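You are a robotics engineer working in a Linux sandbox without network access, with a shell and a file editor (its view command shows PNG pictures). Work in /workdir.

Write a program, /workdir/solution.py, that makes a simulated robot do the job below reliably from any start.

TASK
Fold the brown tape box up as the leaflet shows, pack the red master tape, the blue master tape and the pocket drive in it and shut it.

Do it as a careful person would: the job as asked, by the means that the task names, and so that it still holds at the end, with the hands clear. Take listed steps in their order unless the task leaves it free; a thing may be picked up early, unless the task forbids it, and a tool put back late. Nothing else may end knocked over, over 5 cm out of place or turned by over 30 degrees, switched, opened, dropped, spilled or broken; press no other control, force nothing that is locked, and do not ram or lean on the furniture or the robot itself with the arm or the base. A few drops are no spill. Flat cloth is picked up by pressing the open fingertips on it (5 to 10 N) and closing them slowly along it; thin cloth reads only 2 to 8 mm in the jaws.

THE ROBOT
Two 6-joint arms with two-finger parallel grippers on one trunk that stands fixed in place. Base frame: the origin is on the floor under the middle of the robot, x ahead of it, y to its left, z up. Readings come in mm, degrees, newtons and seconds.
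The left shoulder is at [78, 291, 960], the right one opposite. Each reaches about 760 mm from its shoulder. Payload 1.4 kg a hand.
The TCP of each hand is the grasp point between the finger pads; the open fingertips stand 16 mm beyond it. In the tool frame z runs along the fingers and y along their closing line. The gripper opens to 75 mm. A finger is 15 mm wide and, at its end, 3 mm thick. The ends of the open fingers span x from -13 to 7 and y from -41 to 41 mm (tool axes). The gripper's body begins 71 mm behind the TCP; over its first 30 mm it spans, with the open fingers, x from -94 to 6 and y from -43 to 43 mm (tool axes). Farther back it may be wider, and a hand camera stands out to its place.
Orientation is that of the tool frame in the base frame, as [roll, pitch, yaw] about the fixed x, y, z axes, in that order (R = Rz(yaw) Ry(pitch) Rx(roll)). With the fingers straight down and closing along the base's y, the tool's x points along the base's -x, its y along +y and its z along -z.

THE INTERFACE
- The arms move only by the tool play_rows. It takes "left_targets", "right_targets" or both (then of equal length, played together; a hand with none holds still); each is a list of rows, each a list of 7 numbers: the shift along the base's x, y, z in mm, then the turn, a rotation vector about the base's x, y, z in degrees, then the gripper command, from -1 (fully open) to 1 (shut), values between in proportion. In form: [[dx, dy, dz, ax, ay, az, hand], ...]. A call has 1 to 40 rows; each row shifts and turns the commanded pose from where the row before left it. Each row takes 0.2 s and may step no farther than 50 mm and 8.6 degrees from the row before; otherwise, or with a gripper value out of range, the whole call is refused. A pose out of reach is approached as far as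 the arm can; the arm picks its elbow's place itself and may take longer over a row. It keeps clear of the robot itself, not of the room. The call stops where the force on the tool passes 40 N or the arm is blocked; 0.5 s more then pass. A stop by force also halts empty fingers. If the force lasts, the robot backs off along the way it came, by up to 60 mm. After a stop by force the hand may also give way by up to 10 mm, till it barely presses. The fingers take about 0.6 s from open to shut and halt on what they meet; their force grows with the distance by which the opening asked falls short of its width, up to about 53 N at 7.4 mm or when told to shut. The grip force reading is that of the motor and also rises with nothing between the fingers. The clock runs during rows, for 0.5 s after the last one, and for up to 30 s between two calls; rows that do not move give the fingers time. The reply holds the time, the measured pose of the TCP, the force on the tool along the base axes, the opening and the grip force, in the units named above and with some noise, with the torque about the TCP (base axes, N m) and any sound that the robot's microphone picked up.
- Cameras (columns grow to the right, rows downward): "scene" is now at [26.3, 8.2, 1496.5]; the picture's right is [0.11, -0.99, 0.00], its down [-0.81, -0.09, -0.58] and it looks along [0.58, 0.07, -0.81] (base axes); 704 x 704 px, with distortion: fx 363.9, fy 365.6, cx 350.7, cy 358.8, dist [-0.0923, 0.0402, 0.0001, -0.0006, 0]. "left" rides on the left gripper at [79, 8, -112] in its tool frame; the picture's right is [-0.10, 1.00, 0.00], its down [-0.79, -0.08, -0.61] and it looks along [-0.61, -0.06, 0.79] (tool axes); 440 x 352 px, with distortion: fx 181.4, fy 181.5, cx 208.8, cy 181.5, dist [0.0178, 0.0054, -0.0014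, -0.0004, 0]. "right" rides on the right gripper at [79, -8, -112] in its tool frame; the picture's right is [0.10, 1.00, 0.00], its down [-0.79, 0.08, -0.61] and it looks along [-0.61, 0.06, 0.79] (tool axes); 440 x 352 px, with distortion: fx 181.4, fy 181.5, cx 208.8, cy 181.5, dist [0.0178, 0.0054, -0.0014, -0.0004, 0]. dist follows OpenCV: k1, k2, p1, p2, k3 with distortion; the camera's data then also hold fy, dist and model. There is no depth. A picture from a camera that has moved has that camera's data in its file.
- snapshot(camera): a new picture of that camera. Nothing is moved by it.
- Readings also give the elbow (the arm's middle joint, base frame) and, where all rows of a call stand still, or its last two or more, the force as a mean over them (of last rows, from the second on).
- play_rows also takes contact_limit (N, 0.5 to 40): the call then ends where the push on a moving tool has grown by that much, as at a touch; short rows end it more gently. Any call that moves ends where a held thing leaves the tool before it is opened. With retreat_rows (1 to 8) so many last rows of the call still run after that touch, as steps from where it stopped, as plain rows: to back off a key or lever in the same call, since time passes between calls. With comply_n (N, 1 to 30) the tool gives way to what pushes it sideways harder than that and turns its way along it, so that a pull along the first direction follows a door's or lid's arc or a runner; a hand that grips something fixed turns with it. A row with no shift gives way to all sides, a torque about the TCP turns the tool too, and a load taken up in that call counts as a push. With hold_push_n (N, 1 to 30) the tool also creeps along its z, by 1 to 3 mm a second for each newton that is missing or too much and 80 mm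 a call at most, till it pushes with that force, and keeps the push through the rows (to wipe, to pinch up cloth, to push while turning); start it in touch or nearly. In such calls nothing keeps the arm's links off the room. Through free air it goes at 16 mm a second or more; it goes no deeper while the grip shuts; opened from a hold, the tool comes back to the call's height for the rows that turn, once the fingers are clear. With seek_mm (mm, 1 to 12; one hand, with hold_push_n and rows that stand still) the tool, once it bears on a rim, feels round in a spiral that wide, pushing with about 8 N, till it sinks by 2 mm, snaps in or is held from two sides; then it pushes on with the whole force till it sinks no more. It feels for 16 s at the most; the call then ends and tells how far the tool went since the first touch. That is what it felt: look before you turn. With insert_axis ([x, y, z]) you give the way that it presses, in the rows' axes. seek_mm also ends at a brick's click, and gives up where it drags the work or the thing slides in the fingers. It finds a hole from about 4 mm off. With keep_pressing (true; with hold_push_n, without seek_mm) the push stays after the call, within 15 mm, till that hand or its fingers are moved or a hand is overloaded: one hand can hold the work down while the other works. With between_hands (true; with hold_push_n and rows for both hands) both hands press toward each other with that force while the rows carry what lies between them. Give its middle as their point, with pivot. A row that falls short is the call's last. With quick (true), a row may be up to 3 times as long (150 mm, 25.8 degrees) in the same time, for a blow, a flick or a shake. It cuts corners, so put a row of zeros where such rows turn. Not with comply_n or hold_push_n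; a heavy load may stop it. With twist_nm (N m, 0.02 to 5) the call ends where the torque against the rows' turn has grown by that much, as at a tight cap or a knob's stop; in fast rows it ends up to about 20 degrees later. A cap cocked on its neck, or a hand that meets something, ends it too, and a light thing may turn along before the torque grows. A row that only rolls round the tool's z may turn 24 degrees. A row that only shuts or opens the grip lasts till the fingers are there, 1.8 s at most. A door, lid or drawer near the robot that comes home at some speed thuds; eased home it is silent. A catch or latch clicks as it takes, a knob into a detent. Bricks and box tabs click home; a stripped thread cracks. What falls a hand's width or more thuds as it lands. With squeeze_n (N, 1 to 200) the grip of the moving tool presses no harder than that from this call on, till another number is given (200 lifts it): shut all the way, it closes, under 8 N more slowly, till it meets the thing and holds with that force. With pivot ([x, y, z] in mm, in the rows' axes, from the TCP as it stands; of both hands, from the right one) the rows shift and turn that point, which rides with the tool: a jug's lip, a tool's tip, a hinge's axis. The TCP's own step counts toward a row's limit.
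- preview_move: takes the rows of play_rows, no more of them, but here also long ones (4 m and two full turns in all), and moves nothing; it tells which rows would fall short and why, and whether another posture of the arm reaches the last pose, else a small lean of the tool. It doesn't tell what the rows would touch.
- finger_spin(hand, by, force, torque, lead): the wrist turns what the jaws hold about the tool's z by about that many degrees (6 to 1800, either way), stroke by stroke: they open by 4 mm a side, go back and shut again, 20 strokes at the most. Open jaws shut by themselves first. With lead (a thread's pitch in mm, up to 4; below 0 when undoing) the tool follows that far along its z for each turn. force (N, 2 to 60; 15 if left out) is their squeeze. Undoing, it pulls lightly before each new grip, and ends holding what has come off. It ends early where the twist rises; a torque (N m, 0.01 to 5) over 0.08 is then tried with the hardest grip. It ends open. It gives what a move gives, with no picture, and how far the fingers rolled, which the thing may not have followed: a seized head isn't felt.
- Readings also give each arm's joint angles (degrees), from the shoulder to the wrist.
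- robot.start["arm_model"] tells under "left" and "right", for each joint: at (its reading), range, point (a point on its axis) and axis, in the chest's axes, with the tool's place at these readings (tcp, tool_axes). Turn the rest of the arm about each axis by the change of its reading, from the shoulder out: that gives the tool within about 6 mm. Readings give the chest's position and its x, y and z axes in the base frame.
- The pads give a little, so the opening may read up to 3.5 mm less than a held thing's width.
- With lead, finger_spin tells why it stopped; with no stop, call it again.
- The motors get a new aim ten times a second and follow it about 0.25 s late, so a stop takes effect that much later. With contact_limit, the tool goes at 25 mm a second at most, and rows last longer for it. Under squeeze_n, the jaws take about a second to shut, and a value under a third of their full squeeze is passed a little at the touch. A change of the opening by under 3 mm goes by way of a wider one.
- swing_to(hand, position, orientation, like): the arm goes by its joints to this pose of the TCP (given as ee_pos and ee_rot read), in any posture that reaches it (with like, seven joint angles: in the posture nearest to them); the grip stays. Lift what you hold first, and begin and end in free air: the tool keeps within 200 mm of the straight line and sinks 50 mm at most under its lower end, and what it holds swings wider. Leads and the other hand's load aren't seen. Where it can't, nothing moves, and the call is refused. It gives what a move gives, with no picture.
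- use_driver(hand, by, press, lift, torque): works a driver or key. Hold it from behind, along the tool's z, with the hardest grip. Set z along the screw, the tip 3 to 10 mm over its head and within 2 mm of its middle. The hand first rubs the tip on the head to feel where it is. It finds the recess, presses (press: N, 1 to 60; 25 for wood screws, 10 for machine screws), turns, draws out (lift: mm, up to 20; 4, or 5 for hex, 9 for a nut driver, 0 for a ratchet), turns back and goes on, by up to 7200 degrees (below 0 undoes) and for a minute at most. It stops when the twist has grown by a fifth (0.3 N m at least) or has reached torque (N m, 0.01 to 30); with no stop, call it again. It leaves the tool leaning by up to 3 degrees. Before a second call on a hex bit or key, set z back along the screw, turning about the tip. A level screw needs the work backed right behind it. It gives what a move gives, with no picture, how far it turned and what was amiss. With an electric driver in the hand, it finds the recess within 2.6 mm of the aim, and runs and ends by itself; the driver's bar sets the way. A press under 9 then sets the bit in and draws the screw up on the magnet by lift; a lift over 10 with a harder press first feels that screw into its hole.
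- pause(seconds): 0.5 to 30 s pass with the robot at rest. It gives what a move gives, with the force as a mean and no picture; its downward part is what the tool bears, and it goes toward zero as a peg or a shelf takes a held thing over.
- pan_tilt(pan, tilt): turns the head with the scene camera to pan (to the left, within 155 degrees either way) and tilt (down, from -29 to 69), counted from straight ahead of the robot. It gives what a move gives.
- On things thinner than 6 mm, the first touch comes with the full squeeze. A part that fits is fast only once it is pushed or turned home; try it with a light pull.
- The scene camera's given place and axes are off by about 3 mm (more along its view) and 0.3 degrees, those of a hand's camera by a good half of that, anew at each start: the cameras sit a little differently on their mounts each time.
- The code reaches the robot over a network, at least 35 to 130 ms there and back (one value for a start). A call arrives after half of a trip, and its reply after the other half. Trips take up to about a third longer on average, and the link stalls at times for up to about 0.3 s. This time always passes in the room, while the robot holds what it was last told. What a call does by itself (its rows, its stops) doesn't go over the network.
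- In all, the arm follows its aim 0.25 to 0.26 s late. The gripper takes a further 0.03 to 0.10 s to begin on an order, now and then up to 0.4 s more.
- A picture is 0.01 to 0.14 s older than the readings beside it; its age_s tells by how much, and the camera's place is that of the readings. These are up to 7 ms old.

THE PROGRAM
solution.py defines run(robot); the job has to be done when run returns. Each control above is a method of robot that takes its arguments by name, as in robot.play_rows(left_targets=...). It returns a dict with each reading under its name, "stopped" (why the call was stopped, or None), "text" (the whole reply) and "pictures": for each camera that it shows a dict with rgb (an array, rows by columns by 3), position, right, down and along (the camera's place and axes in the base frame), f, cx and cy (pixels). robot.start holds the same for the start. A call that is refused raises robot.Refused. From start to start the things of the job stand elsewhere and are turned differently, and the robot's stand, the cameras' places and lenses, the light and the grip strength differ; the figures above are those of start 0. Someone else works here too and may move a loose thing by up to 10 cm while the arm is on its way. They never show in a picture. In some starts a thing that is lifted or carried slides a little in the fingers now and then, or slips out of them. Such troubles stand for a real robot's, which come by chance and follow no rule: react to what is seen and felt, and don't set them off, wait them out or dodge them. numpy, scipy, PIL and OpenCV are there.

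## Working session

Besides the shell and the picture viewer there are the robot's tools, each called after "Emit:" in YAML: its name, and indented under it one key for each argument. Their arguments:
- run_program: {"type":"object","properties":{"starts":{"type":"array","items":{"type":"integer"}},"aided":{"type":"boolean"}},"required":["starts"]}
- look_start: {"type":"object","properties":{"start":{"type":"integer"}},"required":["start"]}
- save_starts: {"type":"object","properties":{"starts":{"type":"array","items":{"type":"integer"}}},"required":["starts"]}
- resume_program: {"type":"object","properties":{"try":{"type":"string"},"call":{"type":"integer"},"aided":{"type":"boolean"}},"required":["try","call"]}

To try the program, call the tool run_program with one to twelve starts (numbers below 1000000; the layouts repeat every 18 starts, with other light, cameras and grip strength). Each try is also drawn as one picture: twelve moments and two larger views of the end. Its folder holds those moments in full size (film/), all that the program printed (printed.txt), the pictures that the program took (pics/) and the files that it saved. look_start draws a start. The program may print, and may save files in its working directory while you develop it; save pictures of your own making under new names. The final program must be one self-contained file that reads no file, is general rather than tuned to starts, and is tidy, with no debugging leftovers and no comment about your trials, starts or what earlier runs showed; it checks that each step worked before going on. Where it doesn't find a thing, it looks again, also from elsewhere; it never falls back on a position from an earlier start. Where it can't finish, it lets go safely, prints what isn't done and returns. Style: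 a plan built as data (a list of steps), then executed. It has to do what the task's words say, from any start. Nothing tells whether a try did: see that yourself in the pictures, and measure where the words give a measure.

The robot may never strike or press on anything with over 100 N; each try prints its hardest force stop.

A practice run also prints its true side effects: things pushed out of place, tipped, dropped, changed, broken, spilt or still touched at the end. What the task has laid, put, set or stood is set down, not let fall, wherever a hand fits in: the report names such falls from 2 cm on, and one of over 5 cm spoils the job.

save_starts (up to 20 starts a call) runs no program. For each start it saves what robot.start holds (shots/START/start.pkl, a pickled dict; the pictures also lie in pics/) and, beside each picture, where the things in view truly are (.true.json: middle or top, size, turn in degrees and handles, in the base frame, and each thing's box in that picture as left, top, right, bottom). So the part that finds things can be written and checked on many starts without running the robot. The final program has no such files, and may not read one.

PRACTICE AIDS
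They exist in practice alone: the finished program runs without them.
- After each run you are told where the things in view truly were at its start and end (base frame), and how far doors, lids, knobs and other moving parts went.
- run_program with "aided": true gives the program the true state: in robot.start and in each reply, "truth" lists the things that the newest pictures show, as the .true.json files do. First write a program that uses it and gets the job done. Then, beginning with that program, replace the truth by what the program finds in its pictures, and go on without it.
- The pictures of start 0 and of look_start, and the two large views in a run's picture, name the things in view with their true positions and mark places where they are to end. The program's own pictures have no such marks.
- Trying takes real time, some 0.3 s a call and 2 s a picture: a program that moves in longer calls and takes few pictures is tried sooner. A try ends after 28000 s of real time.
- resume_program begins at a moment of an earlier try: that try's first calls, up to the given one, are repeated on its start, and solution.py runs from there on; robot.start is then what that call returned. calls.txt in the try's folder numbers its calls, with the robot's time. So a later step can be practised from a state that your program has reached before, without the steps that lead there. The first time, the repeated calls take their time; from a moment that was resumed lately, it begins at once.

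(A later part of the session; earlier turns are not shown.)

Emit:
run_program:
  starts: [0,5,9,11,12,147,156,161,162,10,13,2]
  aided: true

```text
start 0: the program ran to its end; ended at 703 s after 343 calls; force stops 0; side effects: none; picture: runs/063_start0/film.png
truly, at the start (base frame, mm): brown tape box middle [473.0, 196.0, 751.0], turned -17.0 degrees; master tape middle [380.0, -229.0, 758.0], turned -100.0 degrees; brown tape box inside top [474.0, 197.0, 753.0], turned -17.0 degrees; master tape middle [735.0, -81.0, 758.0], turned -60.0 degrees; pocket drive middle [519.0, -97.0, 758.0], turned 22.0 degrees; brown tape box left front ear middle [325.0, 113.0, 751.0], turned to -0.0 degrees (shut 90.0, open 0.0); brown tape box left side middle [361.0, 230.0, 751.0], turned to 0.0 degrees (shut 90.0, open 0.0); brown tape box front wall middle [437.0, 79.0, 751.0], turned to -0.0 degrees (shut 90.0, open 0.0); brown tape box wall top middle [428.0, 51.0, 751.0], turned to 0.0 degrees (shut 90.0, open 0.0); brown tape box inner wall middle [420.0, 24.0, 751.0], turned to 0.0 degrees (shut 90.0, open 0.0); brown tape box left back ear middle [398.0, 347.0, 751.0], turned to 0.0 degrees (shut 90.0, open 0.0); brown tape box back wall middle [509.0, 312.0, 751.0], turned to -0.0 degrees (shut 90.0, open 0.0); brown tape box right front ear middle [548.0, 44.0, 751.0], turned to -0.0 degrees (shut 90.0, open 0.0); brown tape box right side middle [585.0, 161.0, 751.0], turned to 0.0 degrees (shut 90.0, open 0.0); brown tape box left lid wing middle [443.0, 459.0, 751.0], turned to 0.0 degrees (shut 90.0, open 0.0); brown tape box right back ear middle [621.0, 277.0, 751.0], turned to 0.0 degrees (shut 90.0, open 0.0)
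truly, at the end (base frame, mm): brown tape box middle [395.0, 136.0, 752.0], turned 4.0 degrees; master tape middle [380.0, -229.0, 758.0], turned -100.0 degrees; brown tape box inside top [395.0, 138.0, 753.0], turned 4.0 degrees; master tape middle [380.0, -407.0, 758.0], turned -1.0 degrees; pocket drive middle [459.0, -330.0, 758.0], turned 1.0 degrees; brown tape box left lid wing middle [272.0, 370.0, 752.0], turned to 0.0 degrees (shut 90.0, open 0.0); brown tape box lid flap middle [371.0, 487.0, 752.0], turned to 0.1 degrees (shut 90.0, open 0.0); brown tape box lid middle [379.0, 375.0, 751.0], turned to 0.1 degrees (shut 90.0, open 0.0); brown tape box left back ear middle [327.0, 223.0, 776.0], turned to 93.5 degrees (shut 90.0, open 0.0); brown tape box back wall middle [387.0, 258.0, 752.0], turned to -0.1 degrees (shut 90.0, open 0.0); brown tape box right lid wing middle [485.0, 385.0, 752.0], turned to 0.2 degrees (shut 90.0, open 0.0); brown tape box left side middle [305.0, 129.0, 777.0], turned to 91.5 degrees (shut 90.0, open 0.0); brown tape box right back ear middle [452.0, 233.0, 778.0], turned to 90.3 degrees (shut 90.0, open 0.0)
truly, parts that move: brown tape box left front ear turns from 90 (shut) to 0 (open) degrees: -0 at the start, -8.6 to 151.5 on the way, 89.6 at the end; brown tape box left side turns from 90 (shut) to 0 (open) degrees: 0 at the start, 0 to 139.5 on the way, 91.5 at the end; brown tape box front wall turns from 90 (shut) to 0 (open) degrees: -0 at the start, -1.2 to 90.6 on the way, 89.4 at the end; brown tape box wall top turns from 90 (shut) to 0 (open) degrees: 0 at the start, -0.2 to 98.5 on the way, 87.5 at the end; brown tape box inner wall turns from 90 (shut) to 0 (open) degrees: 0 at the start, 0 to 108.2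 on the way, 91.7 at the end; brown tape box left back ear turns from 90 (shut) to 0 (open) degrees: 0 at the start, -8.6 to 164.6 on the way, 93.5 at the end; brown tape box back wall turns from 90 (shut) to 0 (open) degrees: -0 at the start, -2 to 1.7 on the way, -0.1 at the end; brown tape box right front ear turns from 90 (shut) to 0 (open) degrees: -0 at the start, -29.7 to 151.9 on the way, 89.6 at the end
The box is folded, packed and shut.

start 5: the program ran to its end; ended at 748 s after 361 calls; force stops 3, the hardest at 40 N; side effects: none; picture: runs/063_start5/film.png
truly, at the start (base frame, mm): brown tape box middle [461.0, 178.0, 751.0], turned -19.0 degrees; master tape middle [380.0, -98.0, 758.0], turned 16.0 degrees; brown tape box inside top [461.0, 180.0, 753.0], turned -19.0 degrees; master tape middle [622.0, -43.0, 758.0], turned -172.0 degrees; pocket drive middle [559.0, -134.0, 758.0], turned -16.0 degrees; brown tape box left side middle [350.0, 217.0, 751.0], turned to 0.0 degrees (shut 90.0, open 0.0); brown tape box left back ear middle [390.0, 332.0, 751.0], turned to 0.0 degrees (shut 90.0, open 0.0); brown tape box left front ear middle [310.0, 101.0, 751.0], turned to -0.0 degrees (shut 90.0, open 0.0); brown tape box back wall middle [501.0, 294.0, 751.0], turned to -0.0 degrees (shut 90.0, open 0.0); brown tape box front wall middle [420.0, 63.0, 751.0], turned to -0.0 degrees (shut 90.0, open 0.0); brown tape box wall top middle [411.0, 36.0, 751.0], turned to 0.0 degrees (shut 90.0, open 0.0); brown tape box left lid wing middle [439.0, 443.0, 751.0], turned to 0.0 degrees (shut 90.0, open 0.0); brown tape box right side middle [571.0, 140.0, 751.0], turned to 0.0 degrees (shut 90.0, open 0.0); brown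 tape box inner wall middle [402.0, 9.0, 751.0], turned to 0.0 degrees (shut 90.0, open 0.0); brown tape box lid middle [539.0, 404.0, 751.0], turned to 0.0 degrees (shut 90.0, open 0.0); brown tape box right back ear middle [611.0, 255.0, 751.0], turned to 0.0 degrees (shut 90.0, open 0.0)
truly, at the end (base frame, mm): brown tape box middle [396.0, 137.0, 752.0], turned 3.0 degrees; master tape middle [383.0, -228.0, 758.0], turned 2.0 degrees; brown tape box inside top [396.0, 139.0, 753.0], turned 3.0 degrees; master tape middle [382.0, -405.0, 758.0], turned -179.0 degrees; pocket drive middle [464.0, -326.0, 758.0], turned -1.0 degrees; brown tape box left lid wing middle [274.0, 373.0, 752.0], turned to 0.1 degrees (shut 90.0, open 0.0); brown tape box lid flap middle [375.0, 488.0, 752.0], turned to 0.1 degrees (shut 90.0, open 0.0); brown tape box lid middle [382.0, 376.0, 751.0], turned to 0.1 degrees (shut 90.0, open 0.0); brown tape box left back ear middle [328.0, 224.0, 776.0], turned to 93.8 degrees (shut 90.0, open 0.0); brown tape box back wall middle [389.0, 259.0, 752.0], turned to -0.1 degrees (shut 90.0, open 0.0); brown tape box right lid wing middle [488.0, 386.0, 752.0], turned to 0.2 degrees (shut 90.0, open 0.0); brown tape box left side middle [305.0, 132.0, 777.0], turned to 91.4 degrees (shut 90.0, open 0.0); brown tape box right back ear middle [454.0, 235.0, 778.0], turned to 87.8 degrees (shut 90.0, open 0.0)
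truly, parts that move: brown tape box left side turns from 90 (shut) to 0 (open) degrees: 0 at the start, 0 to 141.3 on the way, 91.4 at the end; brown tape box left back ear turns from 90 (shut) to 0 (open) degrees: 0 at the start, -13.8 to 164.7 on the way, 93.8 at the end; brown tape box left front ear turns from 90 (shut) to 0 (open) degrees: -0 at the start, -13.8 to 151.8 on the way, 89.6 at the end; brown tape box back wall turns from 90 (shut) to 0 (open) degrees: -0 at the start, -1.4 to 1.5 on the way, -0.1 at the end; brown tape box front wall turns from 90 (shut) to 0 (open) degrees: -0 at the start, -1.9 to 91 on the way, 89.5 at the end; brown tape box wall top turns from 90 (shut) to 0 (open) degrees: 0 at the start, -0.3 to 98.4 on the way, 84.8 at the end; brown tape box left lid wing turns from 90 (shut) to 0 (open) degrees: 0 at the start, 0 to 0.1 on the way, 0.1 at the end; brown tape box right side turns from 90 (shut) to 0 (open) degrees: 0 at the start, 0 to 147.7 on the way, 88.9 at the end
The box is folded, packed and shut.

start 9: the program ran to its end; ended at 729 s after 371 calls; force stops 2, the hardest at 40 N; side effects: none; picture: runs/063_start9/film.png
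truly, at the start (base frame, mm): brown tape box middle [299.0, 153.0, 751.0], turned -14.0 degrees; master tape middle [229.0, -148.0, 758.0], turned -53.0 degrees; brown tape box inside top [300.0, 154.0, 753.0], turned -14.0 degrees; master tape middle [291.0, -273.0, 758.0], turned -155.0 degrees; pocket drive middle [460.0, -122.0, 758.0], turned -17.0 degrees; brown tape box front wall middle [270.0, 34.0, 751.0], turned to -0.0 degrees (shut 90.0, open 0.0); brown tape box right side middle [413.0, 125.0, 751.0], turned to 0.0 degrees (shut 90.0, open 0.0); brown tape box wall top middle [263.0, 6.0, 751.0], turned to -0.0 degrees (shut 90.0, open 0.0); brown tape box right front ear middle [384.0, 6.0, 751.0], turned to -0.0 degrees (shut 90.0, open 0.0); brown tape box left side middle [185.0, 181.0, 751.0], turned to 0.0 degrees (shut 90.0, open 0.0); brown tape box inner wall middle [256.0, -22.0, 751.0], turned to 0.0 degrees (shut 90.0, open 0.0); brown tape box back wall middle [328.0, 271.0, 751.0], turned to -0.0 degrees (shut 90.0, open 0.0); brown tape box left front ear middle [156.0, 61.0, 751.0], turned to -0.0 degrees (shut 90.0, open 0.0); brown tape box right back ear middle [442.0, 243.0, 751.0], turned to 0.0 degrees (shut 90.0, open 0.0); brown tape box left back ear middle [215.0, 299.0, 751.0], turned to 0.0 degrees (shut 90.0, open 0.0); brown tape box lid middle [356.0, 385.0, 751.0], turned to 0.0 degrees (shut 90.0, open 0.0)
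truly, at the end (base frame, mm): brown tape box middle [406.0, 138.0, 752.0], turned 15.0 degrees; master tape middle [403.0, -229.0, 758.0], turned 0.0 degrees; brown tape box inside top [405.0, 140.0, 753.0], turned 15.0 degrees; master tape middle [291.0, -273.0, 758.0], turned -155.0 degrees; pocket drive middle [401.0, -349.0, 758.0], turned 2.0 degrees; brown tape box left lid wing middle [241.0, 346.0, 752.0], turned to 0.2 degrees (shut 90.0, open 0.0); brown tape box lid flap middle [317.0, 479.0, 752.0], turned to 0.0 degrees (shut 90.0, open 0.0); brown tape box lid middle [346.0, 370.0, 751.0], turned to 0.1 degrees (shut 90.0, open 0.0); brown tape box left back ear middle [322.0, 211.0, 777.0], turned to 93.8 degrees (shut 90.0, open 0.0); brown tape box right lid wing middle [448.0, 400.0, 752.0], turned to 0.1 degrees (shut 90.0, open 0.0); brown tape box back wall middle [375.0, 257.0, 752.0], turned to -0.2 degrees (shut 90.0, open 0.0); brown tape box right back ear middle [444.0, 245.0, 778.0], turned to 89.6 degrees (shut 90.0, open 0.0); brown tape box left side middle [317.0, 115.0, 777.0], turned to 90.9 degrees (shut 90.0, open 0.0)
truly, parts that move: brown tape box front wall turns from 90 (shut) to 0 (open) degrees: -0 at the start, -7.8 to 91.4 on the way, 89.5 at the end; brown tape box right side turns from 90 (shut) to 0 (open) degrees: 0 at the start, 0 to 138.2 on the way, 89 at the end; brown tape box wall top turns from 90 (shut) to 0 (open) degrees: -0 at the start, -0.1 to 98.2 on the way, 85.5 at the end; brown tape box right front ear turns from 90 (shut) to 0 (open) degrees: -0 at the start, -7.5 to 152.6 on the way, 89.6 at the end; brown tape box left side turns from 90 (shut) to 0 (open) degrees: 0 at the start, 0 to 142.6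 on the way, 90.9 at the end; brown tape box inner wall turns from 90 (shut) to 0 (open) degrees: 0 at the start, 0 to 110 on the way, 93.7 at the end; brown tape box back wall turns from 90 (shut) to 0 (open) degrees: -0 at the start, -0.7 to 1.8 on the way, -0.2 at the end; brown tape box left front ear turns from 90 (shut) to 0 (open) degrees: -0 at the start, -13.4 to 149.7 on the way, 89.6 at the end
The box is folded, packed and shut.

start 11: the program ran to its end; ended at 641 s after 321 calls; force stops 0; side effects: none; picture: runs/063_start11/film.png
truly, at the start (base frame, mm): brown tape box middle [345.0, 273.0, 751.0], turned -25.0 degrees; master tape middle [404.0, -179.0, 758.0], turned 56.0 degrees; brown tape box inside top [346.0, 274.0, 753.0], turned -25.0 degrees; master tape middle [376.0, -44.0, 758.0], turned -145.0 degrees; pocket drive middle [517.0, -44.0, 758.0], turned 165.0 degrees; brown tape box front wall middle [293.0, 162.0, 751.0], turned to -0.0 degrees (shut 90.0, open 0.0); brown tape box wall top middle [280.0, 136.0, 751.0], turned to 0.0 degrees (shut 90.0, open 0.0); brown tape box right front ear middle [398.0, 112.0, 751.0], turned to -0.0 degrees (shut 90.0, open 0.0); brown tape box right side middle [451.0, 223.0, 751.0], turned to 0.0 degrees (shut 90.0, open 0.0); brown tape box inner wall middle [268.0, 110.0, 751.0], turned to 0.0 degrees (shut 90.0, open 0.0); brown tape box left front ear middle [187.0, 212.0, 751.0], turned to -0.0 degrees (shut 90.0, open 0.0); brown tape box left side middle [239.0, 323.0, 751.0], turned to 0.0 degrees (shut 90.0, open 0.0); brown tape box back wall middle [397.0, 383.0, 751.0], turned to -0.0 degrees (shut 90.0, open 0.0); brown tape box right back ear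 middle [503.0, 333.0, 751.0], turned to 0.0 degrees (shut 90.0, open 0.0); brown tape box left back ear middle [291.0, 433.0, 751.0], turned to 0.0 degrees (shut 90.0, open 0.0); brown tape box lid middle [447.0, 489.0, 751.0], turned to 0.0 degrees (shut 90.0, open 0.0)
truly, at the end (base frame, mm): brown tape box middle [396.0, 136.0, 752.0], turned 11.0 degrees; master tape middle [404.0, -179.0, 758.0], turned 56.0 degrees; brown tape box inside top [396.0, 138.0, 753.0], turned 11.0 degrees; master tape middle [296.0, -229.0, 758.0], turned 179.0 degrees; pocket drive middle [438.0, -291.0, 758.0], turned -178.0 degrees; brown tape box left lid wing middle [245.0, 354.0, 752.0], turned to 0.6 degrees (shut 90.0, open 0.0); brown tape box lid flap middle [329.0, 481.0, 752.0], turned to 0.0 degrees (shut 90.0, open 0.0); brown tape box lid middle [351.0, 371.0, 751.0], turned to 0.1 degrees (shut 90.0, open 0.0); brown tape box left back ear middle [318.0, 214.0, 777.0], turned to 93.9 degrees (shut 90.0, open 0.0); brown tape box back wall middle [373.0, 256.0, 752.0], turned to -0.2 degrees (shut 90.0, open 0.0); brown tape box right lid wing middle [455.0, 395.0, 752.0], turned to 0.1 degrees (shut 90.0, open 0.0); brown tape box right back ear middle [441.0, 240.0, 778.0], turned to 88.4 degrees (shut 90.0, open 0.0); brown tape box left side middle [307.0, 119.0, 777.0], turned to 91.1 degrees (shut 90.0, open 0.0)
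truly, parts that move: brown tape box front wall turns from 90 (shut) to 0 (open) degrees: -0 at the start, -4.1 to 91.2 on the way, 89.4 at the end; brown tape box wall top turns from 90 (shut) to 0 (open) degrees: 0 at the start, -0.2 to 98.6 on the way, 89.8 at the end; brown tape box right front ear turns from 90 (shut) to 0 (open) degrees: -0 at the start, -8.5 to 151.6 on the way, 89.6 at the end; brown tape box right side turns from 90 (shut) to 0 (open) degrees: 0 at the start, 0 to 139.8 on the way, 89.2 at the end; brown tape box inner wall turns from 90 (shut) to 0 (open) degrees: 0 at the start, 0 to 110.9 on the way, 89.4 at the end; brown tape box left front ear turns from 90 (shut) to 0 (open) degrees: -0 at the start, -22.1 to 152.3 on the way, 89.6 at the end; brown tape box left side turns from 90 (shut) to 0 (open) degrees: 0 at the start, 0 to 144.3 on the way, 91.1 at the end; brown tape box back wall turns from 90 (shut) to 0 (open) degrees: -0 at the start, -1.5 to 1.7 on the way, -0.2 at the end
The box is folded, packed and shut.

start 12: the program ran to its end; ended at 563 s after 296 calls; force stops 2, the hardest at 40 N; side effects: none; picture: runs/063_start12/film.png
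truly, at the start (base frame, mm): brown tape box middle [363.0, 146.0, 751.0], turned -14.0 degrees; master tape middle [302.0, -277.0, 758.0], turned 100.0 degrees; brown tape box inside top [363.0, 148.0, 753.0], turned -14.0 degrees; master tape middle [303.0, -181.0, 758.0], turned 171.0 degrees; pocket drive middle [416.0, -202.0, 758.0], turned 146.0 degrees; brown tape box left front ear middle [220.0, 55.0, 751.0], turned to -0.0 degrees (shut 90.0, open 0.0); brown tape box wall top middle [327.0, 0.0, 751.0], turned to -0.0 degrees (shut 90.0, open 0.0); brown tape box front wall middle [334.0, 28.0, 751.0], turned to -0.0 degrees (shut 90.0, open 0.0); brown tape box inner wall middle [320.0, -28.0, 751.0], turned to 0.0 degrees (shut 90.0, open 0.0); brown tape box left side middle [249.0, 174.0, 751.0], turned to 0.0 degrees (shut 90.0, open 0.0); brown tape box right front ear middle [448.0, 0.0, 751.0], turned to -0.0 degrees (shut 90.0, open 0.0); brown tape box right side middle [477.0, 119.0, 751.0], turned to 0.0 degrees (shut 90.0, open 0.0); brown tape box left back ear middle [278.0, 292.0, 751.0], turned to 0.0 degrees (shut 90.0, open 0.0); brown tape box back wall middle [391.0, 265.0, 751.0], turned to -0.0 degrees (shut 90.0, open 0.0); brown tape box right back ear middle [505.0, 237.0, 751.0], turned to 0.0 degrees (shut 90.0, open 0.0); brown tape box lid middle [419.0, 379.0, 751.0], turned to 0.0 degrees (shut 90.0, open 0.0)
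truly, at the end (base frame, mm): brown tape box middle [390.0, 129.0, 752.0], turned 11.0 degrees; master tape middle [302.0, -277.0, 758.0], turned 100.0 degrees; brown tape box inside top [390.0, 130.0, 753.0], turned 11.0 degrees; master tape middle [303.0, -181.0, 758.0], turned 171.0 degrees; pocket drive middle [416.0, -202.0, 758.0], turned 146.0 degrees; brown tape box left lid wing middle [240.0, 347.0, 752.0], turned to 0.2 degrees (shut 90.0, open 0.0); brown tape box lid flap middle [325.0, 474.0, 752.0], turned to 0.1 degrees (shut 90.0, open 0.0); brown tape box lid middle [346.0, 364.0, 751.0], turned to 0.1 degrees (shut 90.0, open 0.0); brown tape box left back ear middle [311.0, 207.0, 777.0], turned to 93.4 degrees (shut 90.0, open 0.0); brown tape box back wall middle [367.0, 249.0, 752.0], turned to -0.1 degrees (shut 90.0, open 0.0); brown tape box right lid wing middle [450.0, 387.0, 752.0], turned to 0.1 degrees (shut 90.0, open 0.0); brown tape box right back ear middle [435.0, 235.0, 778.0], turned to 84.1 degrees (shut 90.0, open 0.0); brown tape box left side middle [300.0, 112.0, 777.0], turned to 90.9 degrees (shut 90.0, open 0.0)
truly, parts that move: brown tape box left front ear turns from 90 (shut) to 0 (open) degrees: -0 at the start, -15.3 to 152.3 on the way, 89.6 at the end; brown tape box wall top turns from 90 (shut) to 0 (open) degrees: -0 at the start, -0.2 to 98.5 on the way, 87.3 at the end; brown tape box front wall turns from 90 (shut) to 0 (open) degrees: -0 at the start, -3.9 to 91.2 on the way, 89.4 at the end; brown tape box inner wall turns from 90 (shut) to 0 (open) degrees: 0 at the start, 0 to 106.8 on the way, 91.9 at the end; brown tape box left side turns from 90 (shut) to 0 (open) degrees: 0 at the start, 0 to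 141.9 on the way, 90.9 at the end; brown tape box right front ear turns from 90 (shut) to 0 (open) degrees: -0 at the start, -19.9 to 146.5 on the way, 89.6 at the end; brown tape box right side turns from 90 (shut) to 0 (open) degrees: 0 at the start, 0 to 145.2 on the way, 89.1 at the end; brown tape box left back ear turns from 90 (shut) to 0 (open) degrees: 0 at the start, -15.3 to 164.5 on the way, 93.4 at the end
The box is folded, packed and shut.

start 147: the program ran to its end; ended at 573 s after 296 calls; force stops 1, the hardest at 40 N; side effects: none; picture: runs/063_start147/film.png
truly, at the start (base frame, mm): brown tape box middle [503.0, 188.0, 751.0], turned 8.0 degrees; master tape middle [390.0, -104.0, 758.0], turned 150.0 degrees; brown tape box inside top [503.0, 189.0, 753.0], turned 8.0 degrees; master tape middle [473.0, -275.0, 758.0], turned 6.0 degrees; pocket drive middle [512.0, -102.0, 758.0], turned -81.0 degrees; brown tape box left side middle [387.0, 172.0, 751.0], turned to 0.0 degrees (shut 90.0, open 0.0); brown tape box left front ear middle [403.0, 51.0, 751.0], turned to -0.0 degrees (shut 90.0, open 0.0); brown tape box left back ear middle [371.0, 293.0, 751.0], turned to 0.0 degrees (shut 90.0, open 0.0); brown tape box front wall middle [519.0, 66.0, 751.0], turned to -0.0 degrees (shut 90.0, open 0.0); brown tape box wall top middle [523.0, 38.0, 751.0], turned to -0.0 degrees (shut 90.0, open 0.0); brown tape box inner wall middle [527.0, 10.0, 751.0], turned to -0.0 degrees (shut 90.0, open 0.0); brown tape box back wall middle [487.0, 309.0, 751.0], turned to -0.0 degrees (shut 90.0, open 0.0); brown tape box left lid wing middle [365.0, 414.0, 751.0], turned to 0.0 degrees (shut 90.0, open 0.0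); brown tape box right side middle [619.0, 203.0, 751.0], turned to 0.0 degrees (shut 90.0, open 0.0); brown tape box right front ear middle [635.0, 81.0, 751.0], turned to -0.0 degrees (shut 90.0, open 0.0); brown tape box lid middle [472.0, 425.0, 751.0], turned to 0.0 degrees (shut 90.0, open 0.0)
truly, at the end (base frame, mm): brown tape box middle [392.0, 132.0, 752.0], turned 6.0 degrees; master tape middle [362.0, -229.0, 758.0], turned -179.0 degrees; brown tape box inside top [392.0, 134.0, 753.0], turned 6.0 degrees; master tape middle [473.0, -275.0, 758.0], turned 6.0 degrees; pocket drive middle [382.0, -347.0, 758.0], turned -2.0 degrees; brown tape box left lid wing middle [262.0, 363.0, 752.0], turned to 0.0 degrees (shut 90.0, open 0.0); brown tape box lid flap middle [358.0, 482.0, 752.0], turned to 0.0 degrees (shut 90.0, open 0.0); brown tape box lid middle [369.0, 370.0, 751.0], turned to 0.1 degrees (shut 90.0, open 0.0); brown tape box left back ear middle [321.0, 217.0, 777.0], turned to 93.5 degrees (shut 90.0, open 0.0); brown tape box back wall middle [380.0, 254.0, 752.0], turned to -0.2 degrees (shut 90.0, open 0.0); brown tape box right lid wing middle [475.0, 384.0, 752.0], turned to 0.1 degrees (shut 90.0, open 0.0); brown tape box right back ear middle [446.0, 232.0, 778.0], turned to 88.0 degrees (shut 90.0, open 0.0); brown tape box left side middle [302.0, 123.0, 777.0], turned to 91.2 degrees (shut 90.0, open 0.0)
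truly, parts that move: brown tape box left side turns from 90 (shut) to 0 (open) degrees: 0 at the start, 0 to 145.8 on the way, 91.2 at the end; brown tape box left front ear turns from 90 (shut) to 0 (open) degrees: -0 at the start, -21.1 to 152.1 on the way, 89.6 at the end; brown tape box left back ear turns from 90 (shut) to 0 (open) degrees: 0 at the start, -21.4 to 164.1 on the way, 93.5 at the end; brown tape box front wall turns from 90 (shut) to 0 (open) degrees: -0 at the start, -3.3 to 91.2 on the way, 89.4 at the end; brown tape box wall top turns from 90 (shut) to 0 (open) degrees: -0 at the start, -0.2 to 98.4 on the way, 88.5 at the end; brown tape box inner wall turns from 90 (shut) to 0 (open) degrees: -0 at the start, -0 to 110.9 on the way, 90.7 at the end; brown tape box back wall turns from 90 (shut) to 0 (open) degrees: -0 at the start, -1.5 to 1.5 on the way, -0.2 at the end; brown tape box left lid wing turns from 90 (shut) to 0 (open) degrees: 0 at the start, 0 to 0 on the way, 0 at the end
The box is folded, packed and shut.

start 156: the program ran to its end; ended at 538 s after 275 calls; force stops 0; side effects: none; picture: runs/063_start156/film.png
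truly, at the start (base frame, mm): brown tape box middle [363.0, 147.0, 751.0], turned -14.0 degrees; master tape middle [302.0, -277.0, 758.0], turned 100.0 degrees; brown tape box inside top [363.0, 148.0, 753.0], turned -14.0 degrees; master tape middle [303.0, -181.0, 758.0], turned 171.0 degrees; pocket drive middle [416.0, -202.0, 758.0], turned 146.0 degrees; brown tape box front wall middle [334.0, 28.0, 751.0], turned to -0.0 degrees (shut 90.0, open 0.0); brown tape box wall top middle [327.0, 0.0, 751.0], turned to -0.0 degrees (shut 90.0, open 0.0); brown tape box left front ear middle [220.0, 55.0, 751.0], turned to -0.0 degrees (shut 90.0, open 0.0); brown tape box inner wall middle [320.0, -28.0, 751.0], turned to 0.0 degrees (shut 90.0, open 0.0); brown tape box left side middle [249.0, 174.0, 751.0], turned to 0.0 degrees (shut 90.0, open 0.0); brown tape box right front ear middle [448.0, 0.0, 751.0], turned to -0.0 degrees (shut 90.0, open 0.0); brown tape box right side middle [477.0, 119.0, 751.0], turned to 0.0 degrees (shut 90.0, open 0.0); brown tape box back wall middle [391.0, 265.0, 751.0], turned to -0.0 degrees (shut 90.0, open 0.0); brown tape box left back ear middle [278.0, 292.0, 751.0], turned to 0.0 degrees (shut 90.0, open 0.0); brown tape box right back ear middle [505.0, 237.0, 751.0], turned to 0.0 degrees (shut 90.0, open 0.0); brown tape box lid middle [419.0, 379.0, 751.0], turned to 0.0 degrees (shut 90.0, open 0.0)
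truly, at the end (base frame, mm): brown tape box middle [397.0, 133.0, 752.0], turned 10.0 degrees; master tape middle [302.0, -277.0, 758.0], turned 100.0 degrees; brown tape box inside top [397.0, 135.0, 753.0], turned 10.0 degrees; master tape middle [303.0, -181.0, 758.0], turned 171.0 degrees; pocket drive middle [416.0, -202.0, 758.0], turned 146.0 degrees; brown tape box left lid wing middle [251.0, 355.0, 752.0], turned to 0.6 degrees (shut 90.0, open 0.0); brown tape box lid flap middle [339.0, 480.0, 752.0], turned to 0.1 degrees (shut 90.0, open 0.0); brown tape box lid middle [357.0, 369.0, 751.0], turned to 0.1 degrees (shut 90.0, open 0.0); brown tape box left back ear middle [321.0, 213.0, 777.0], turned to 93.6 degrees (shut 90.0, open 0.0); brown tape box back wall middle [377.0, 254.0, 752.0], turned to -0.1 degrees (shut 90.0, open 0.0); brown tape box right lid wing middle [462.0, 390.0, 752.0], turned to 0.1 degrees (shut 90.0, open 0.0); brown tape box right back ear middle [444.0, 239.0, 778.0], turned to 83.4 degrees (shut 90.0, open 0.0); brown tape box left side middle [308.0, 118.0, 777.0], turned to 91.1 degrees (shut 90.0, open 0.0)
truly, parts that move: brown tape box front wall turns from 90 (shut) to 0 (open) degrees: -0 at the start, -3.1 to 91.2 on the way, 89.4 at the end; brown tape box wall top turns from 90 (shut) to 0 (open) degrees: -0 at the start, -0.2 to 98.4 on the way, 86.7 at the end; brown tape box left front ear turns from 90 (shut) to 0 (open) degrees: -0 at the start, -22.8 to 152.2 on the way, 89.6 at the end; brown tape box inner wall turns from 90 (shut) to 0 (open) degrees: 0 at the start, 0 to 110.3 on the way, 92.5 at the end; brown tape box left side turns from 90 (shut) to 0 (open) degrees: 0 at the start, 0 to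 144.6 on the way, 91.1 at the end; brown tape box right front ear turns from 90 (shut) to 0 (open) degrees: -0 at the start, -18.4 to 150 on the way, 89.6 at the end; brown tape box right side turns from 90 (shut) to 0 (open) degrees: 0 at the start, 0 to 142.9 on the way, 89 at the end; brown tape box back wall turns from 90 (shut) to 0 (open) degrees: -0 at the start, -1 to 1.7 on the way, -0.1 at the end
The box is folded, packed and shut.

start 161: the program ran to its end; ended at 719 s after 354 calls; force stops 0; side effects: none; picture: runs/063_start161/film.png
truly, at the start (base frame, mm): brown tape box middle [497.0, 71.0, 751.0], turned 4.0 degrees; master tape middle [485.0, -302.0, 758.0], turned -7.0 degrees; brown tape box inside top [496.0, 73.0, 753.0], turned 4.0 degrees; master tape middle [592.0, -222.0, 758.0], turned 120.0 degrees; pocket drive middle [731.0, -131.0, 758.0], turned 126.0 degrees; brown tape box left side middle [380.0, 63.0, 751.0], turned to 0.0 degrees (shut 90.0, open 0.0); brown tape box left back ear middle [372.0, 185.0, 751.0], turned to 0.0 degrees (shut 90.0, open 0.0); brown tape box left front ear middle [388.0, -59.0, 751.0], turned to -0.0 degrees (shut 90.0, open 0.0); brown tape box inner wall middle [509.0, -108.0, 751.0], turned to 0.0 degrees (shut 90.0, open 0.0); brown tape box wall top middle [507.0, -79.0, 751.0], turned to -0.0 degrees (shut 90.0, open 0.0); brown tape box front wall middle [505.0, -51.0, 751.0], turned to -0.0 degrees (shut 90.0, open 0.0); brown tape box back wall middle [488.0, 193.0, 751.0], turned to -0.0 degrees (shut 90.0, open 0.0); brown tape box left lid wing middle [373.0, 306.0, 751.0], turned to 0.0 degrees (shut 90.0, open 0.0); brown tape box lid middle [480.0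, 310.0, 751.0], turned to 0.0 degrees (shut 90.0, open 0.0); brown tape box right front ear middle [622.0, -43.0, 751.0], turned to -0.0 degrees (shut 90.0, open 0.0); brown tape box right side middle [613.0, 79.0, 751.0], turned to 0.0 degrees (shut 90.0, open 0.0)
truly, at the end (base frame, mm): brown tape box middle [408.0, 143.0, 752.0], turned 6.0 degrees; master tape middle [485.0, -302.0, 758.0], turned -7.0 degrees; brown tape box inside top [408.0, 145.0, 753.0], turned 6.0 degrees; master tape middle [439.0, -403.0, 758.0], turned -2.0 degrees; pocket drive middle [527.0, -211.0, 758.0], turned 123.0 degrees; brown tape box left lid wing middle [278.0, 374.0, 751.0], turned to -0.0 degrees (shut 90.0, open 0.0); brown tape box lid flap middle [374.0, 493.0, 752.0], turned to 0.1 degrees (shut 90.0, open 0.0); brown tape box lid middle [385.0, 381.0, 751.0], turned to 0.0 degrees (shut 90.0, open 0.0); brown tape box left back ear middle [337.0, 228.0, 776.0], turned to 93.8 degrees (shut 90.0, open 0.0); brown tape box back wall middle [396.0, 265.0, 752.0], turned to -0.0 degrees (shut 90.0, open 0.0); brown tape box right lid wing middle [491.0, 395.0, 752.0], turned to 0.2 degrees (shut 90.0, open 0.0); brown tape box left side middle [317.0, 134.0, 777.0], turned to 91.1 degrees (shut 90.0, open 0.0); brown tape box right back ear middle [462.0, 242.0, 778.0], turned to 90.6 degrees (shut 90.0, open 0.0)
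truly, parts that move: brown tape box left side turns from 90 (shut) to 0 (open) degrees: 0 at the start, 0 to 137.2 on the way, 91.1 at the end; brown tape box left back ear turns from 90 (shut) to 0 (open) degrees: 0 at the start, -5.4 to 165 on the way, 93.8 at the end; brown tape box left front ear turns from 90 (shut) to 0 (open) degrees: -0 at the start, -5.9 to 151.5 on the way, 89.6 at the end; brown tape box inner wall turns from 90 (shut) to 0 (open) degrees: 0 at the start, 0 to 111.1 on the way, 93.2 at the end; brown tape box wall top turns from 90 (shut) to 0 (open) degrees: -0 at the start, -0.2 to 98.7 on the way, 86 at the end; brown tape box front wall turns from 90 (shut) to 0 (open) degrees: -0 at the start, -3.7 to 91.3 on the way, 89.5 at the end; brown tape box back wall turns from 90 (shut) to 0 (open) degrees: -0 at the start, -1 to 1.3 on the way, -0 at the end; brown tape box left lid wing turns from 90 (shut) to 0 (open) degrees: 0 at the start, 0 to 0 on the way, -0 at the end
trouble: a move was stopped: row 1 (row 1: the arm can't take that pose from this posture; short by 0.0 mm and 3.0 degrees)
The box is folded, packed and shut.

start 162: the program ran to its end; ended at 790 s after 405 calls; force stops 1, the hardest at 40 N; side effects: none; picture: runs/063_start162/film.png
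truly, at the start (base frame, mm): brown tape box middle [473.0, 196.0, 751.0], turned -17.0 degrees; master tape middle [380.0, -229.0, 758.0], turned -100.0 degrees; brown tape box inside top [474.0, 197.0, 753.0], turned -17.0 degrees; master tape middle [735.0, -81.0, 758.0], turned -60.0 degrees; pocket drive middle [519.0, -97.0, 758.0], turned 22.0 degrees; brown tape box left side middle [361.0, 230.0, 751.0], turned to 0.0 degrees (shut 90.0, open 0.0); brown tape box left front ear middle [325.0, 113.0, 751.0], turned to -0.0 degrees (shut 90.0, open 0.0); brown tape box front wall middle [437.0, 79.0, 751.0], turned to -0.0 degrees (shut 90.0, open 0.0); brown tape box left back ear middle [398.0, 347.0, 751.0], turned to 0.0 degrees (shut 90.0, open 0.0); brown tape box wall top middle [428.0, 51.0, 751.0], turned to 0.0 degrees (shut 90.0, open 0.0); brown tape box inner wall middle [420.0, 24.0, 751.0], turned to 0.0 degrees (shut 90.0, open 0.0); brown tape box back wall middle [509.0, 312.0, 751.0], turned to -0.0 degrees (shut 90.0, open 0.0); brown tape box right side middle [585.0, 161.0, 751.0], turned to 0.0 degrees (shut 90.0, open 0.0); brown tape box right front ear middle [548.0, 44.0, 751.0], turned to -0.0 degrees (shut 90.0, open 0.0); brown tape box left lid wing middle [443.0, 459.0, 751.0], turned to 0.0 degrees (shut 90.0, open 0.0); brown tape box right back ear middle [621.0, 277.0, 751.0], turned to 0.0 degrees (shut 90.0, open 0.0)
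truly, at the end (base frame, mm): brown tape box middle [389.0, 138.0, 752.0], turned 4.0 degrees; master tape middle [380.0, -229.0, 758.0], turned -100.0 degrees; brown tape box inside top [389.0, 140.0, 753.0], turned 4.0 degrees; master tape middle [382.0, -405.0, 758.0], turned -1.0 degrees; pocket drive middle [459.0, -328.0, 758.0], turned 0.0 degrees; brown tape box left lid wing middle [266.0, 373.0, 752.0], turned to 0.1 degrees (shut 90.0, open 0.0); brown tape box lid flap middle [366.0, 489.0, 752.0], turned to 0.1 degrees (shut 90.0, open 0.0); brown tape box lid middle [374.0, 377.0, 751.0], turned to 0.1 degrees (shut 90.0, open 0.0); brown tape box left back ear middle [321.0, 225.0, 777.0], turned to 93.5 degrees (shut 90.0, open 0.0); brown tape box back wall middle [381.0, 260.0, 752.0], turned to -0.1 degrees (shut 90.0, open 0.0); brown tape box right lid wing middle [480.0, 387.0, 752.0], turned to 0.1 degrees (shut 90.0, open 0.0); brown tape box right back ear middle [446.0, 237.0, 778.0], turned to 85.5 degrees (shut 90.0, open 0.0); brown tape box left side middle [298.0, 132.0, 777.0], turned to 90.8 degrees (shut 90.0, open 0.0)
truly, parts that move: brown tape box left side turns from 90 (shut) to 0 (open) degrees: 0 at the start, 0 to 140.8 on the way, 90.8 at the end; brown tape box left front ear turns from 90 (shut) to 0 (open) degrees: -0 at the start, -12.9 to 151.4 on the way, 89.6 at the end; brown tape box front wall turns from 90 (shut) to 0 (open) degrees: -0 at the start, -3.5 to 91 on the way, 89.5 at the end; brown tape box left back ear turns from 90 (shut) to 0 (open) degrees: 0 at the start, -12.8 to 164.6 on the way, 93.5 at the end; brown tape box wall top turns from 90 (shut) to 0 (open) degrees: 0 at the start, -0.1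 to 98.5 on the way, 86.9 at the end; brown tape box inner wall turns from 90 (shut) to 0 (open) degrees: 0 at the start, 0 to 111.9 on the way, 92.3 at the end; brown tape box back wall turns from 90 (shut) to 0 (open) degrees: -0 at the start, -2.3 to 1.8 on the way, -0.1 at the end; brown tape box right side turns from 90 (shut) to 0 (open) degrees: 0 at the start, 0 to 150.2 on the way, 89 at the end
The box is folded, packed and shut.

start 10: the program ran to its end; ended at 612 s after 299 calls; force stops 2, the hardest at 40 N; side effects: none; picture: runs/063_start10/film.png
truly, at the start (base frame, mm): brown tape box middle [530.0, 78.0, 751.0], turned 27.0 degrees; master tape middle [407.0, -374.0, 758.0], turned -90.0 degrees; brown tape box inside top [529.0, 80.0, 753.0], turned 27.0 degrees; master tape middle [476.0, -271.0, 758.0], turned -92.0 degrees; pocket drive middle [603.0, -180.0, 758.0], turned 155.0 degrees; brown tape box left back ear middle [370.0, 132.0, 751.0], turned to 0.0 degrees (shut 90.0, open 0.0); brown tape box left front ear middle [482.0, -84.0, 751.0], turned to -0.0 degrees (shut 90.0, open 0.0); brown tape box left side middle [426.0, 24.0, 751.0], turned to 0.0 degrees (shut 90.0, open 0.0); brown tape box left lid wing middle [322.0, 244.0, 751.0], turned to 0.0 degrees (shut 90.0, open 0.0); brown tape box back wall middle [473.0, 187.0, 751.0], turned to -0.0 degrees (shut 90.0, open 0.0); brown tape box lid middle [419.0, 291.0, 751.0], turned to 0.0 degrees (shut 90.0, open 0.0); brown tape box wall top middle [599.0, -56.0, 751.0], turned to -0.0 degrees (shut 90.0, open 0.0); brown tape box inner wall middle [612.0, -81.0, 751.0], turned to -0.0 degrees (shut 90.0, open 0.0); brown tape box front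 wall middle [586.0, -30.0, 751.0], turned to -0.0 degrees (shut 90.0, open 0.0); brown tape box lid flap middle [367.0, 390.0, 751.0], turned to 0.0 degrees (shut 90.0, open 0.0); brown tape box right back ear middle [577.0, 240.0, 751.0], turned to 0.0 degrees (shut 90.0, open 0.0)
truly, at the end (base frame, mm): brown tape box middle [393.0, 130.0, 752.0], turned 4.0 degrees; master tape middle [407.0, -374.0, 758.0], turned -90.0 degrees; brown tape box inside top [392.0, 132.0, 753.0], turned 4.0 degrees; master tape middle [476.0, -271.0, 758.0], turned -92.0 degrees; pocket drive middle [381.0, -229.0, 758.0], turned 179.0 degrees; brown tape box left lid wing middle [268.0, 365.0, 751.0], turned to -0.0 degrees (shut 90.0, open 0.0); brown tape box lid flap middle [367.0, 481.0, 752.0], turned to 0.1 degrees (shut 90.0, open 0.0); brown tape box lid middle [375.0, 369.0, 751.0], turned to 0.1 degrees (shut 90.0, open 0.0); brown tape box left back ear middle [324.0, 217.0, 777.0], turned to 93.8 degrees (shut 90.0, open 0.0); brown tape box back wall middle [384.0, 252.0, 752.0], turned to -0.1 degrees (shut 90.0, open 0.0); brown tape box right lid wing middle [482.0, 380.0, 752.0], turned to 0.1 degrees (shut 90.0, open 0.0); brown tape box right back ear middle [449.0, 229.0, 778.0], turned to 87.8 degrees (shut 90.0, open 0.0); brown tape box left side middle [302.0, 124.0, 777.0], turned to 91.0 degrees (shut 90.0, open 0.0)
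truly, parts that move: brown tape box left back ear turns from 90 (shut) to 0 (open) degrees: 0 at the start, -13.7 to 164.6 on the way, 93.8 at the end; brown tape box left front ear turns from 90 (shut) to 0 (open) degrees: -0 at the start, -13.7 to 151.8 on the way, 89.6 at the end; brown tape box left side turns from 90 (shut) to 0 (open) degrees: 0 at the start, 0 to 141.2 on the way, 91 at the end; brown tape box left lid wing turns from 90 (shut) to 0 (open) degrees: 0 at the start, 0 to 0 on the way, -0 at the end; brown tape box back wall turns from 90 (shut) to 0 (open) degrees: -0 at the start, -1.2 to 1.5 on the way, -0.1 at the end; brown tape box lid turns from 90 (shut) to 0 (open) degrees: 0 at the start, -0.1 to 0.7 on the way, 0.1 at the end; brown tape box wall top turns from 90 (shut) to 0 (open) degrees: -0 at the start, -0.2 to 98.4 on the way, 87.7 at the end; brown tape box inner wall turns from 90 (shut) to 0 (open) degrees: -0 at the start, -0 to 109.1 on the way, 91.4 at the end
The box is folded, packed and shut.

start 13: the program ran to its end; ended at 547 s after 280 calls; force stops 1, the hardest at 40 N; side effects: none; picture: runs/063_start13/film.png
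truly, at the start (base frame, mm): brown tape box middle [535.0, 28.0, 752.0], turned 28.0 degrees; master tape middle [396.0, -310.0, 758.0], turned 153.0 degrees; brown tape box inside top [534.0, 29.0, 753.0], turned 28.0 degrees; master tape middle [507.0, -436.0, 758.0], turned 161.0 degrees; pocket drive middle [591.0, -269.0, 758.0], turned -122.0 degrees; brown tape box left back ear middle [374.0, 79.0, 752.0], turned to -0.0 degrees (shut 90.0, open 0.0); brown tape box left side middle [432.0, -28.0, 752.0], turned to -0.0 degrees (shut 90.0, open 0.0); brown tape box left lid wing middle [326.0, 191.0, 751.0], turned to 0.0 degrees (shut 90.0, open 0.0); brown tape box back wall middle [477.0, 135.0, 752.0], turned to -0.1 degrees (shut 90.0, open 0.0); brown tape box left front ear middle [490.0, -136.0, 752.0], turned to 0.0 degrees (shut 90.0, open 0.0); brown tape box lid middle [422.0, 238.0, 751.0], turned to 0.1 degrees (shut 90.0, open 0.0); brown tape box front wall middle [593.0, -80.0, 752.0], turned to 0.0 degrees (shut 90.0, open 0.0); brown tape box lid flap middle [368.0, 337.0, 751.0], turned to -0.0 degrees (shut 90.0, open 0.0); brown tape box wall top middle [607.0, -105.0, 752.0], turned to 0.0 degrees (shut 90.0, open 0.0); brown tape box right back ear middle [580.0, 191.0, 752.0], turned to -0.0 degrees (shut 90.0, open 0.0); brown tape box inner wall middle [620.0, -130.0, 752.0], turned to 0.0 degrees (shut 90.0, open 0.0)
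truly, at the end (base frame, mm): brown tape box middle [391.0, 132.0, 752.0], turned 5.0 degrees; master tape middle [396.0, -310.0, 758.0], turned 153.0 degrees; brown tape box inside top [390.0, 134.0, 753.0], turned 5.0 degrees; master tape middle [507.0, -436.0, 758.0], turned 161.0 degrees; pocket drive middle [563.0, -337.0, 758.0], turned -121.0 degrees; brown tape box left lid wing middle [263.0, 364.0, 751.0], turned to -0.0 degrees (shut 90.0, open 0.0); brown tape box lid flap middle [360.0, 482.0, 752.0], turned to 0.1 degrees (shut 90.0, open 0.0); brown tape box lid middle [370.0, 370.0, 751.0], turned to 0.1 degrees (shut 90.0, open 0.0); brown tape box left back ear middle [320.0, 218.0, 776.0], turned to 93.6 degrees (shut 90.0, open 0.0); brown tape box back wall middle [380.0, 254.0, 752.0], turned to -0.1 degrees (shut 90.0, open 0.0); brown tape box right lid wing middle [476.0, 383.0, 752.0], turned to 0.1 degrees (shut 90.0, open 0.0); brown tape box right back ear middle [446.0, 230.0, 778.0], turned to 90.3 degrees (shut 90.0, open 0.0); brown tape box left side middle [300.0, 124.0, 777.0], turned to 91.5 degrees (shut 90.0, open 0.0)
truly, parts that move: brown tape box left back ear turns from 90 (shut) to 0 (open) degrees: -0 at the start, -17.4 to 164.7 on the way, 93.6 at the end; brown tape box left side turns from 90 (shut) to 0 (open) degrees: -0 at the start, -0 to 142.7 on the way, 91.5 at the end; brown tape box left lid wing turns from 90 (shut) to 0 (open) degrees: 0 at the start, 0 to 0 on the way, -0 at the end; brown tape box back wall turns from 90 (shut) to 0 (open) degrees: -0.1 at the start, -0.7 to 1.7 on the way, -0.1 at the end; brown tape box left front ear turns from 90 (shut) to 0 (open) degrees: 0 at the start, -17.4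 to 152 on the way, 89.6 at the end; brown tape box lid turns from 90 (shut) to 0 (open) degrees: 0.1 at the start, -0.2 to 0.6 on the way, 0.1 at the end; brown tape box front wall turns from 90 (shut) to 0 (open) degrees: 0 at the start, -2.3 to 90.6 on the way, 89.5 at the end; brown tape box lid flap turns from 90 (shut) to 0 (open) degrees: -0 at the start, -0 to 0.1 on the way, 0.1 at the end
trouble: a move was stopped: stopped in row 7 (right hand): the force on the tool passed its limit at 40 N (the readings are from after the stop); the commanded pose is now the measured one
The box is folded, packed and shut.

start 2: the program ran to its end; ended at 597 s after 290 calls; force stops 1, the hardest at 40 N; side effects: none; picture: runs/063_start2/film.png
truly, at the start (base frame, mm): brown tape box middle [396.0, 18.0, 751.0], turned 31.0 degrees; master tape middle [401.0, -340.0, 758.0], turned -48.0 degrees; brown tape box inside top [395.0, 19.0, 753.0], turned 31.0 degrees; master tape middle [438.0, -197.0, 761.0], turned -91.0 degrees; pocket drive middle [609.0, -185.0, 758.0], turned 33.0 degrees; brown tape box left front ear middle [358.0, -147.0, 751.0], turned to 0.0 degrees (shut 90.0, open 0.0); brown tape box left back ear middle [234.0, 63.0, 751.0], turned to 0.0 degrees (shut 90.0, open 0.0); brown tape box left side middle [295.0, -42.0, 751.0], turned to 0.0 degrees (shut 90.0, open 0.0); brown tape box back wall middle [334.0, 123.0, 751.0], turned to -0.0 degrees (shut 90.0, open 0.0); brown tape box left lid wing middle [180.0, 172.0, 751.0], turned to 0.0 degrees (shut 90.0, open 0.0); brown tape box lid middle [274.0, 224.0, 751.0], turned to 0.0 degrees (shut 90.0, open 0.0); brown tape box inner wall middle [488.0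, -137.0, 751.0], turned to -0.0 degrees (shut 90.0, open 0.0); brown tape box wall top middle [473.0, -112.0, 752.0], turned to -0.0 degrees (shut 90.0, open 0.0); brown tape box front wall middle [459.0, -87.0, 752.0], turned to 0.0 degrees (shut 90.0, open 0.0); brown tape box right back ear middle [435.0, 182.0, 751.0], turned to 0.0 degrees (shut 90.0, open 0.0); brown tape box right side middle [497.0, 78.0, 752.0], turned to -0.0 degrees (shut 90.0, open 0.0)
truly, at the end (base frame, mm): brown tape box middle [402.0, 139.0, 752.0], turned 10.0 degrees; master tape middle [401.0, -340.0, 758.0], turned -48.0 degrees; brown tape box inside top [402.0, 140.0, 753.0], turned 10.0 degrees; master tape middle [302.0, -265.0, 758.0], turned 179.0 degrees; pocket drive middle [469.0, -222.0, 758.0], turned 0.0 degrees; brown tape box left lid wing middle [256.0, 360.0, 752.0], turned to 0.5 degrees (shut 90.0, open 0.0); brown tape box lid flap middle [344.0, 485.0, 752.0], turned to 0.1 degrees (shut 90.0, open 0.0); brown tape box lid middle [362.0, 375.0, 751.0], turned to 0.1 degrees (shut 90.0, open 0.0); brown tape box left back ear middle [325.0, 218.0, 777.0], turned to 93.7 degrees (shut 90.0, open 0.0); brown tape box back wall middle [382.0, 259.0, 752.0], turned to -0.2 degrees (shut 90.0, open 0.0); brown tape box right lid wing middle [467.0, 396.0, 752.0], turned to 0.1 degrees (shut 90.0, open 0.0); brown tape box right back ear middle [449.0, 244.0, 778.0], turned to 84.7 degrees (shut 90.0, open 0.0); brown tape box left side middle [312.0, 123.0, 777.0], turned to 89.7 degrees (shut 90.0, open 0.0)
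truly, parts that move: brown tape box left front ear turns from 90 (shut) to 0 (open) degrees: 0 at the start, -17.6 to 151 on the way, 89.6 at the end; brown tape box left back ear turns from 90 (shut) to 0 (open) degrees: 0 at the start, -17.6 to 164.6 on the way, 93.7 at the end; brown tape box left side turns from 90 (shut) to 0 (open) degrees: 0 at the start, 0 to 142.6 on the way, 89.7 at the end; brown tape box back wall turns from 90 (shut) to 0 (open) degrees: -0 at the start, -0.8 to 1.7 on the way, -0.2 at the end; brown tape box left lid wing turns from 90 (shut) to 0 (open) degrees: 0 at the start, 0 to 0.5 on the way, 0.5 at the end; brown tape box lid turns from 90 (shut) to 0 (open) degrees: 0 at the start, -0.1 to 0.5 on the way, 0.1 at the end; brown tape box inner wall turns from 90 (shut) to 0 (open) degrees: -0 at the start, -0.1 to 109.1 on the way, 94.1 at the end; brown tape box wall top turns from 90 (shut) to 0 (open) degrees: -0 at the start, -0.2 to 97 on the way, 85 at the end
The box is folded, packed and shut.
```

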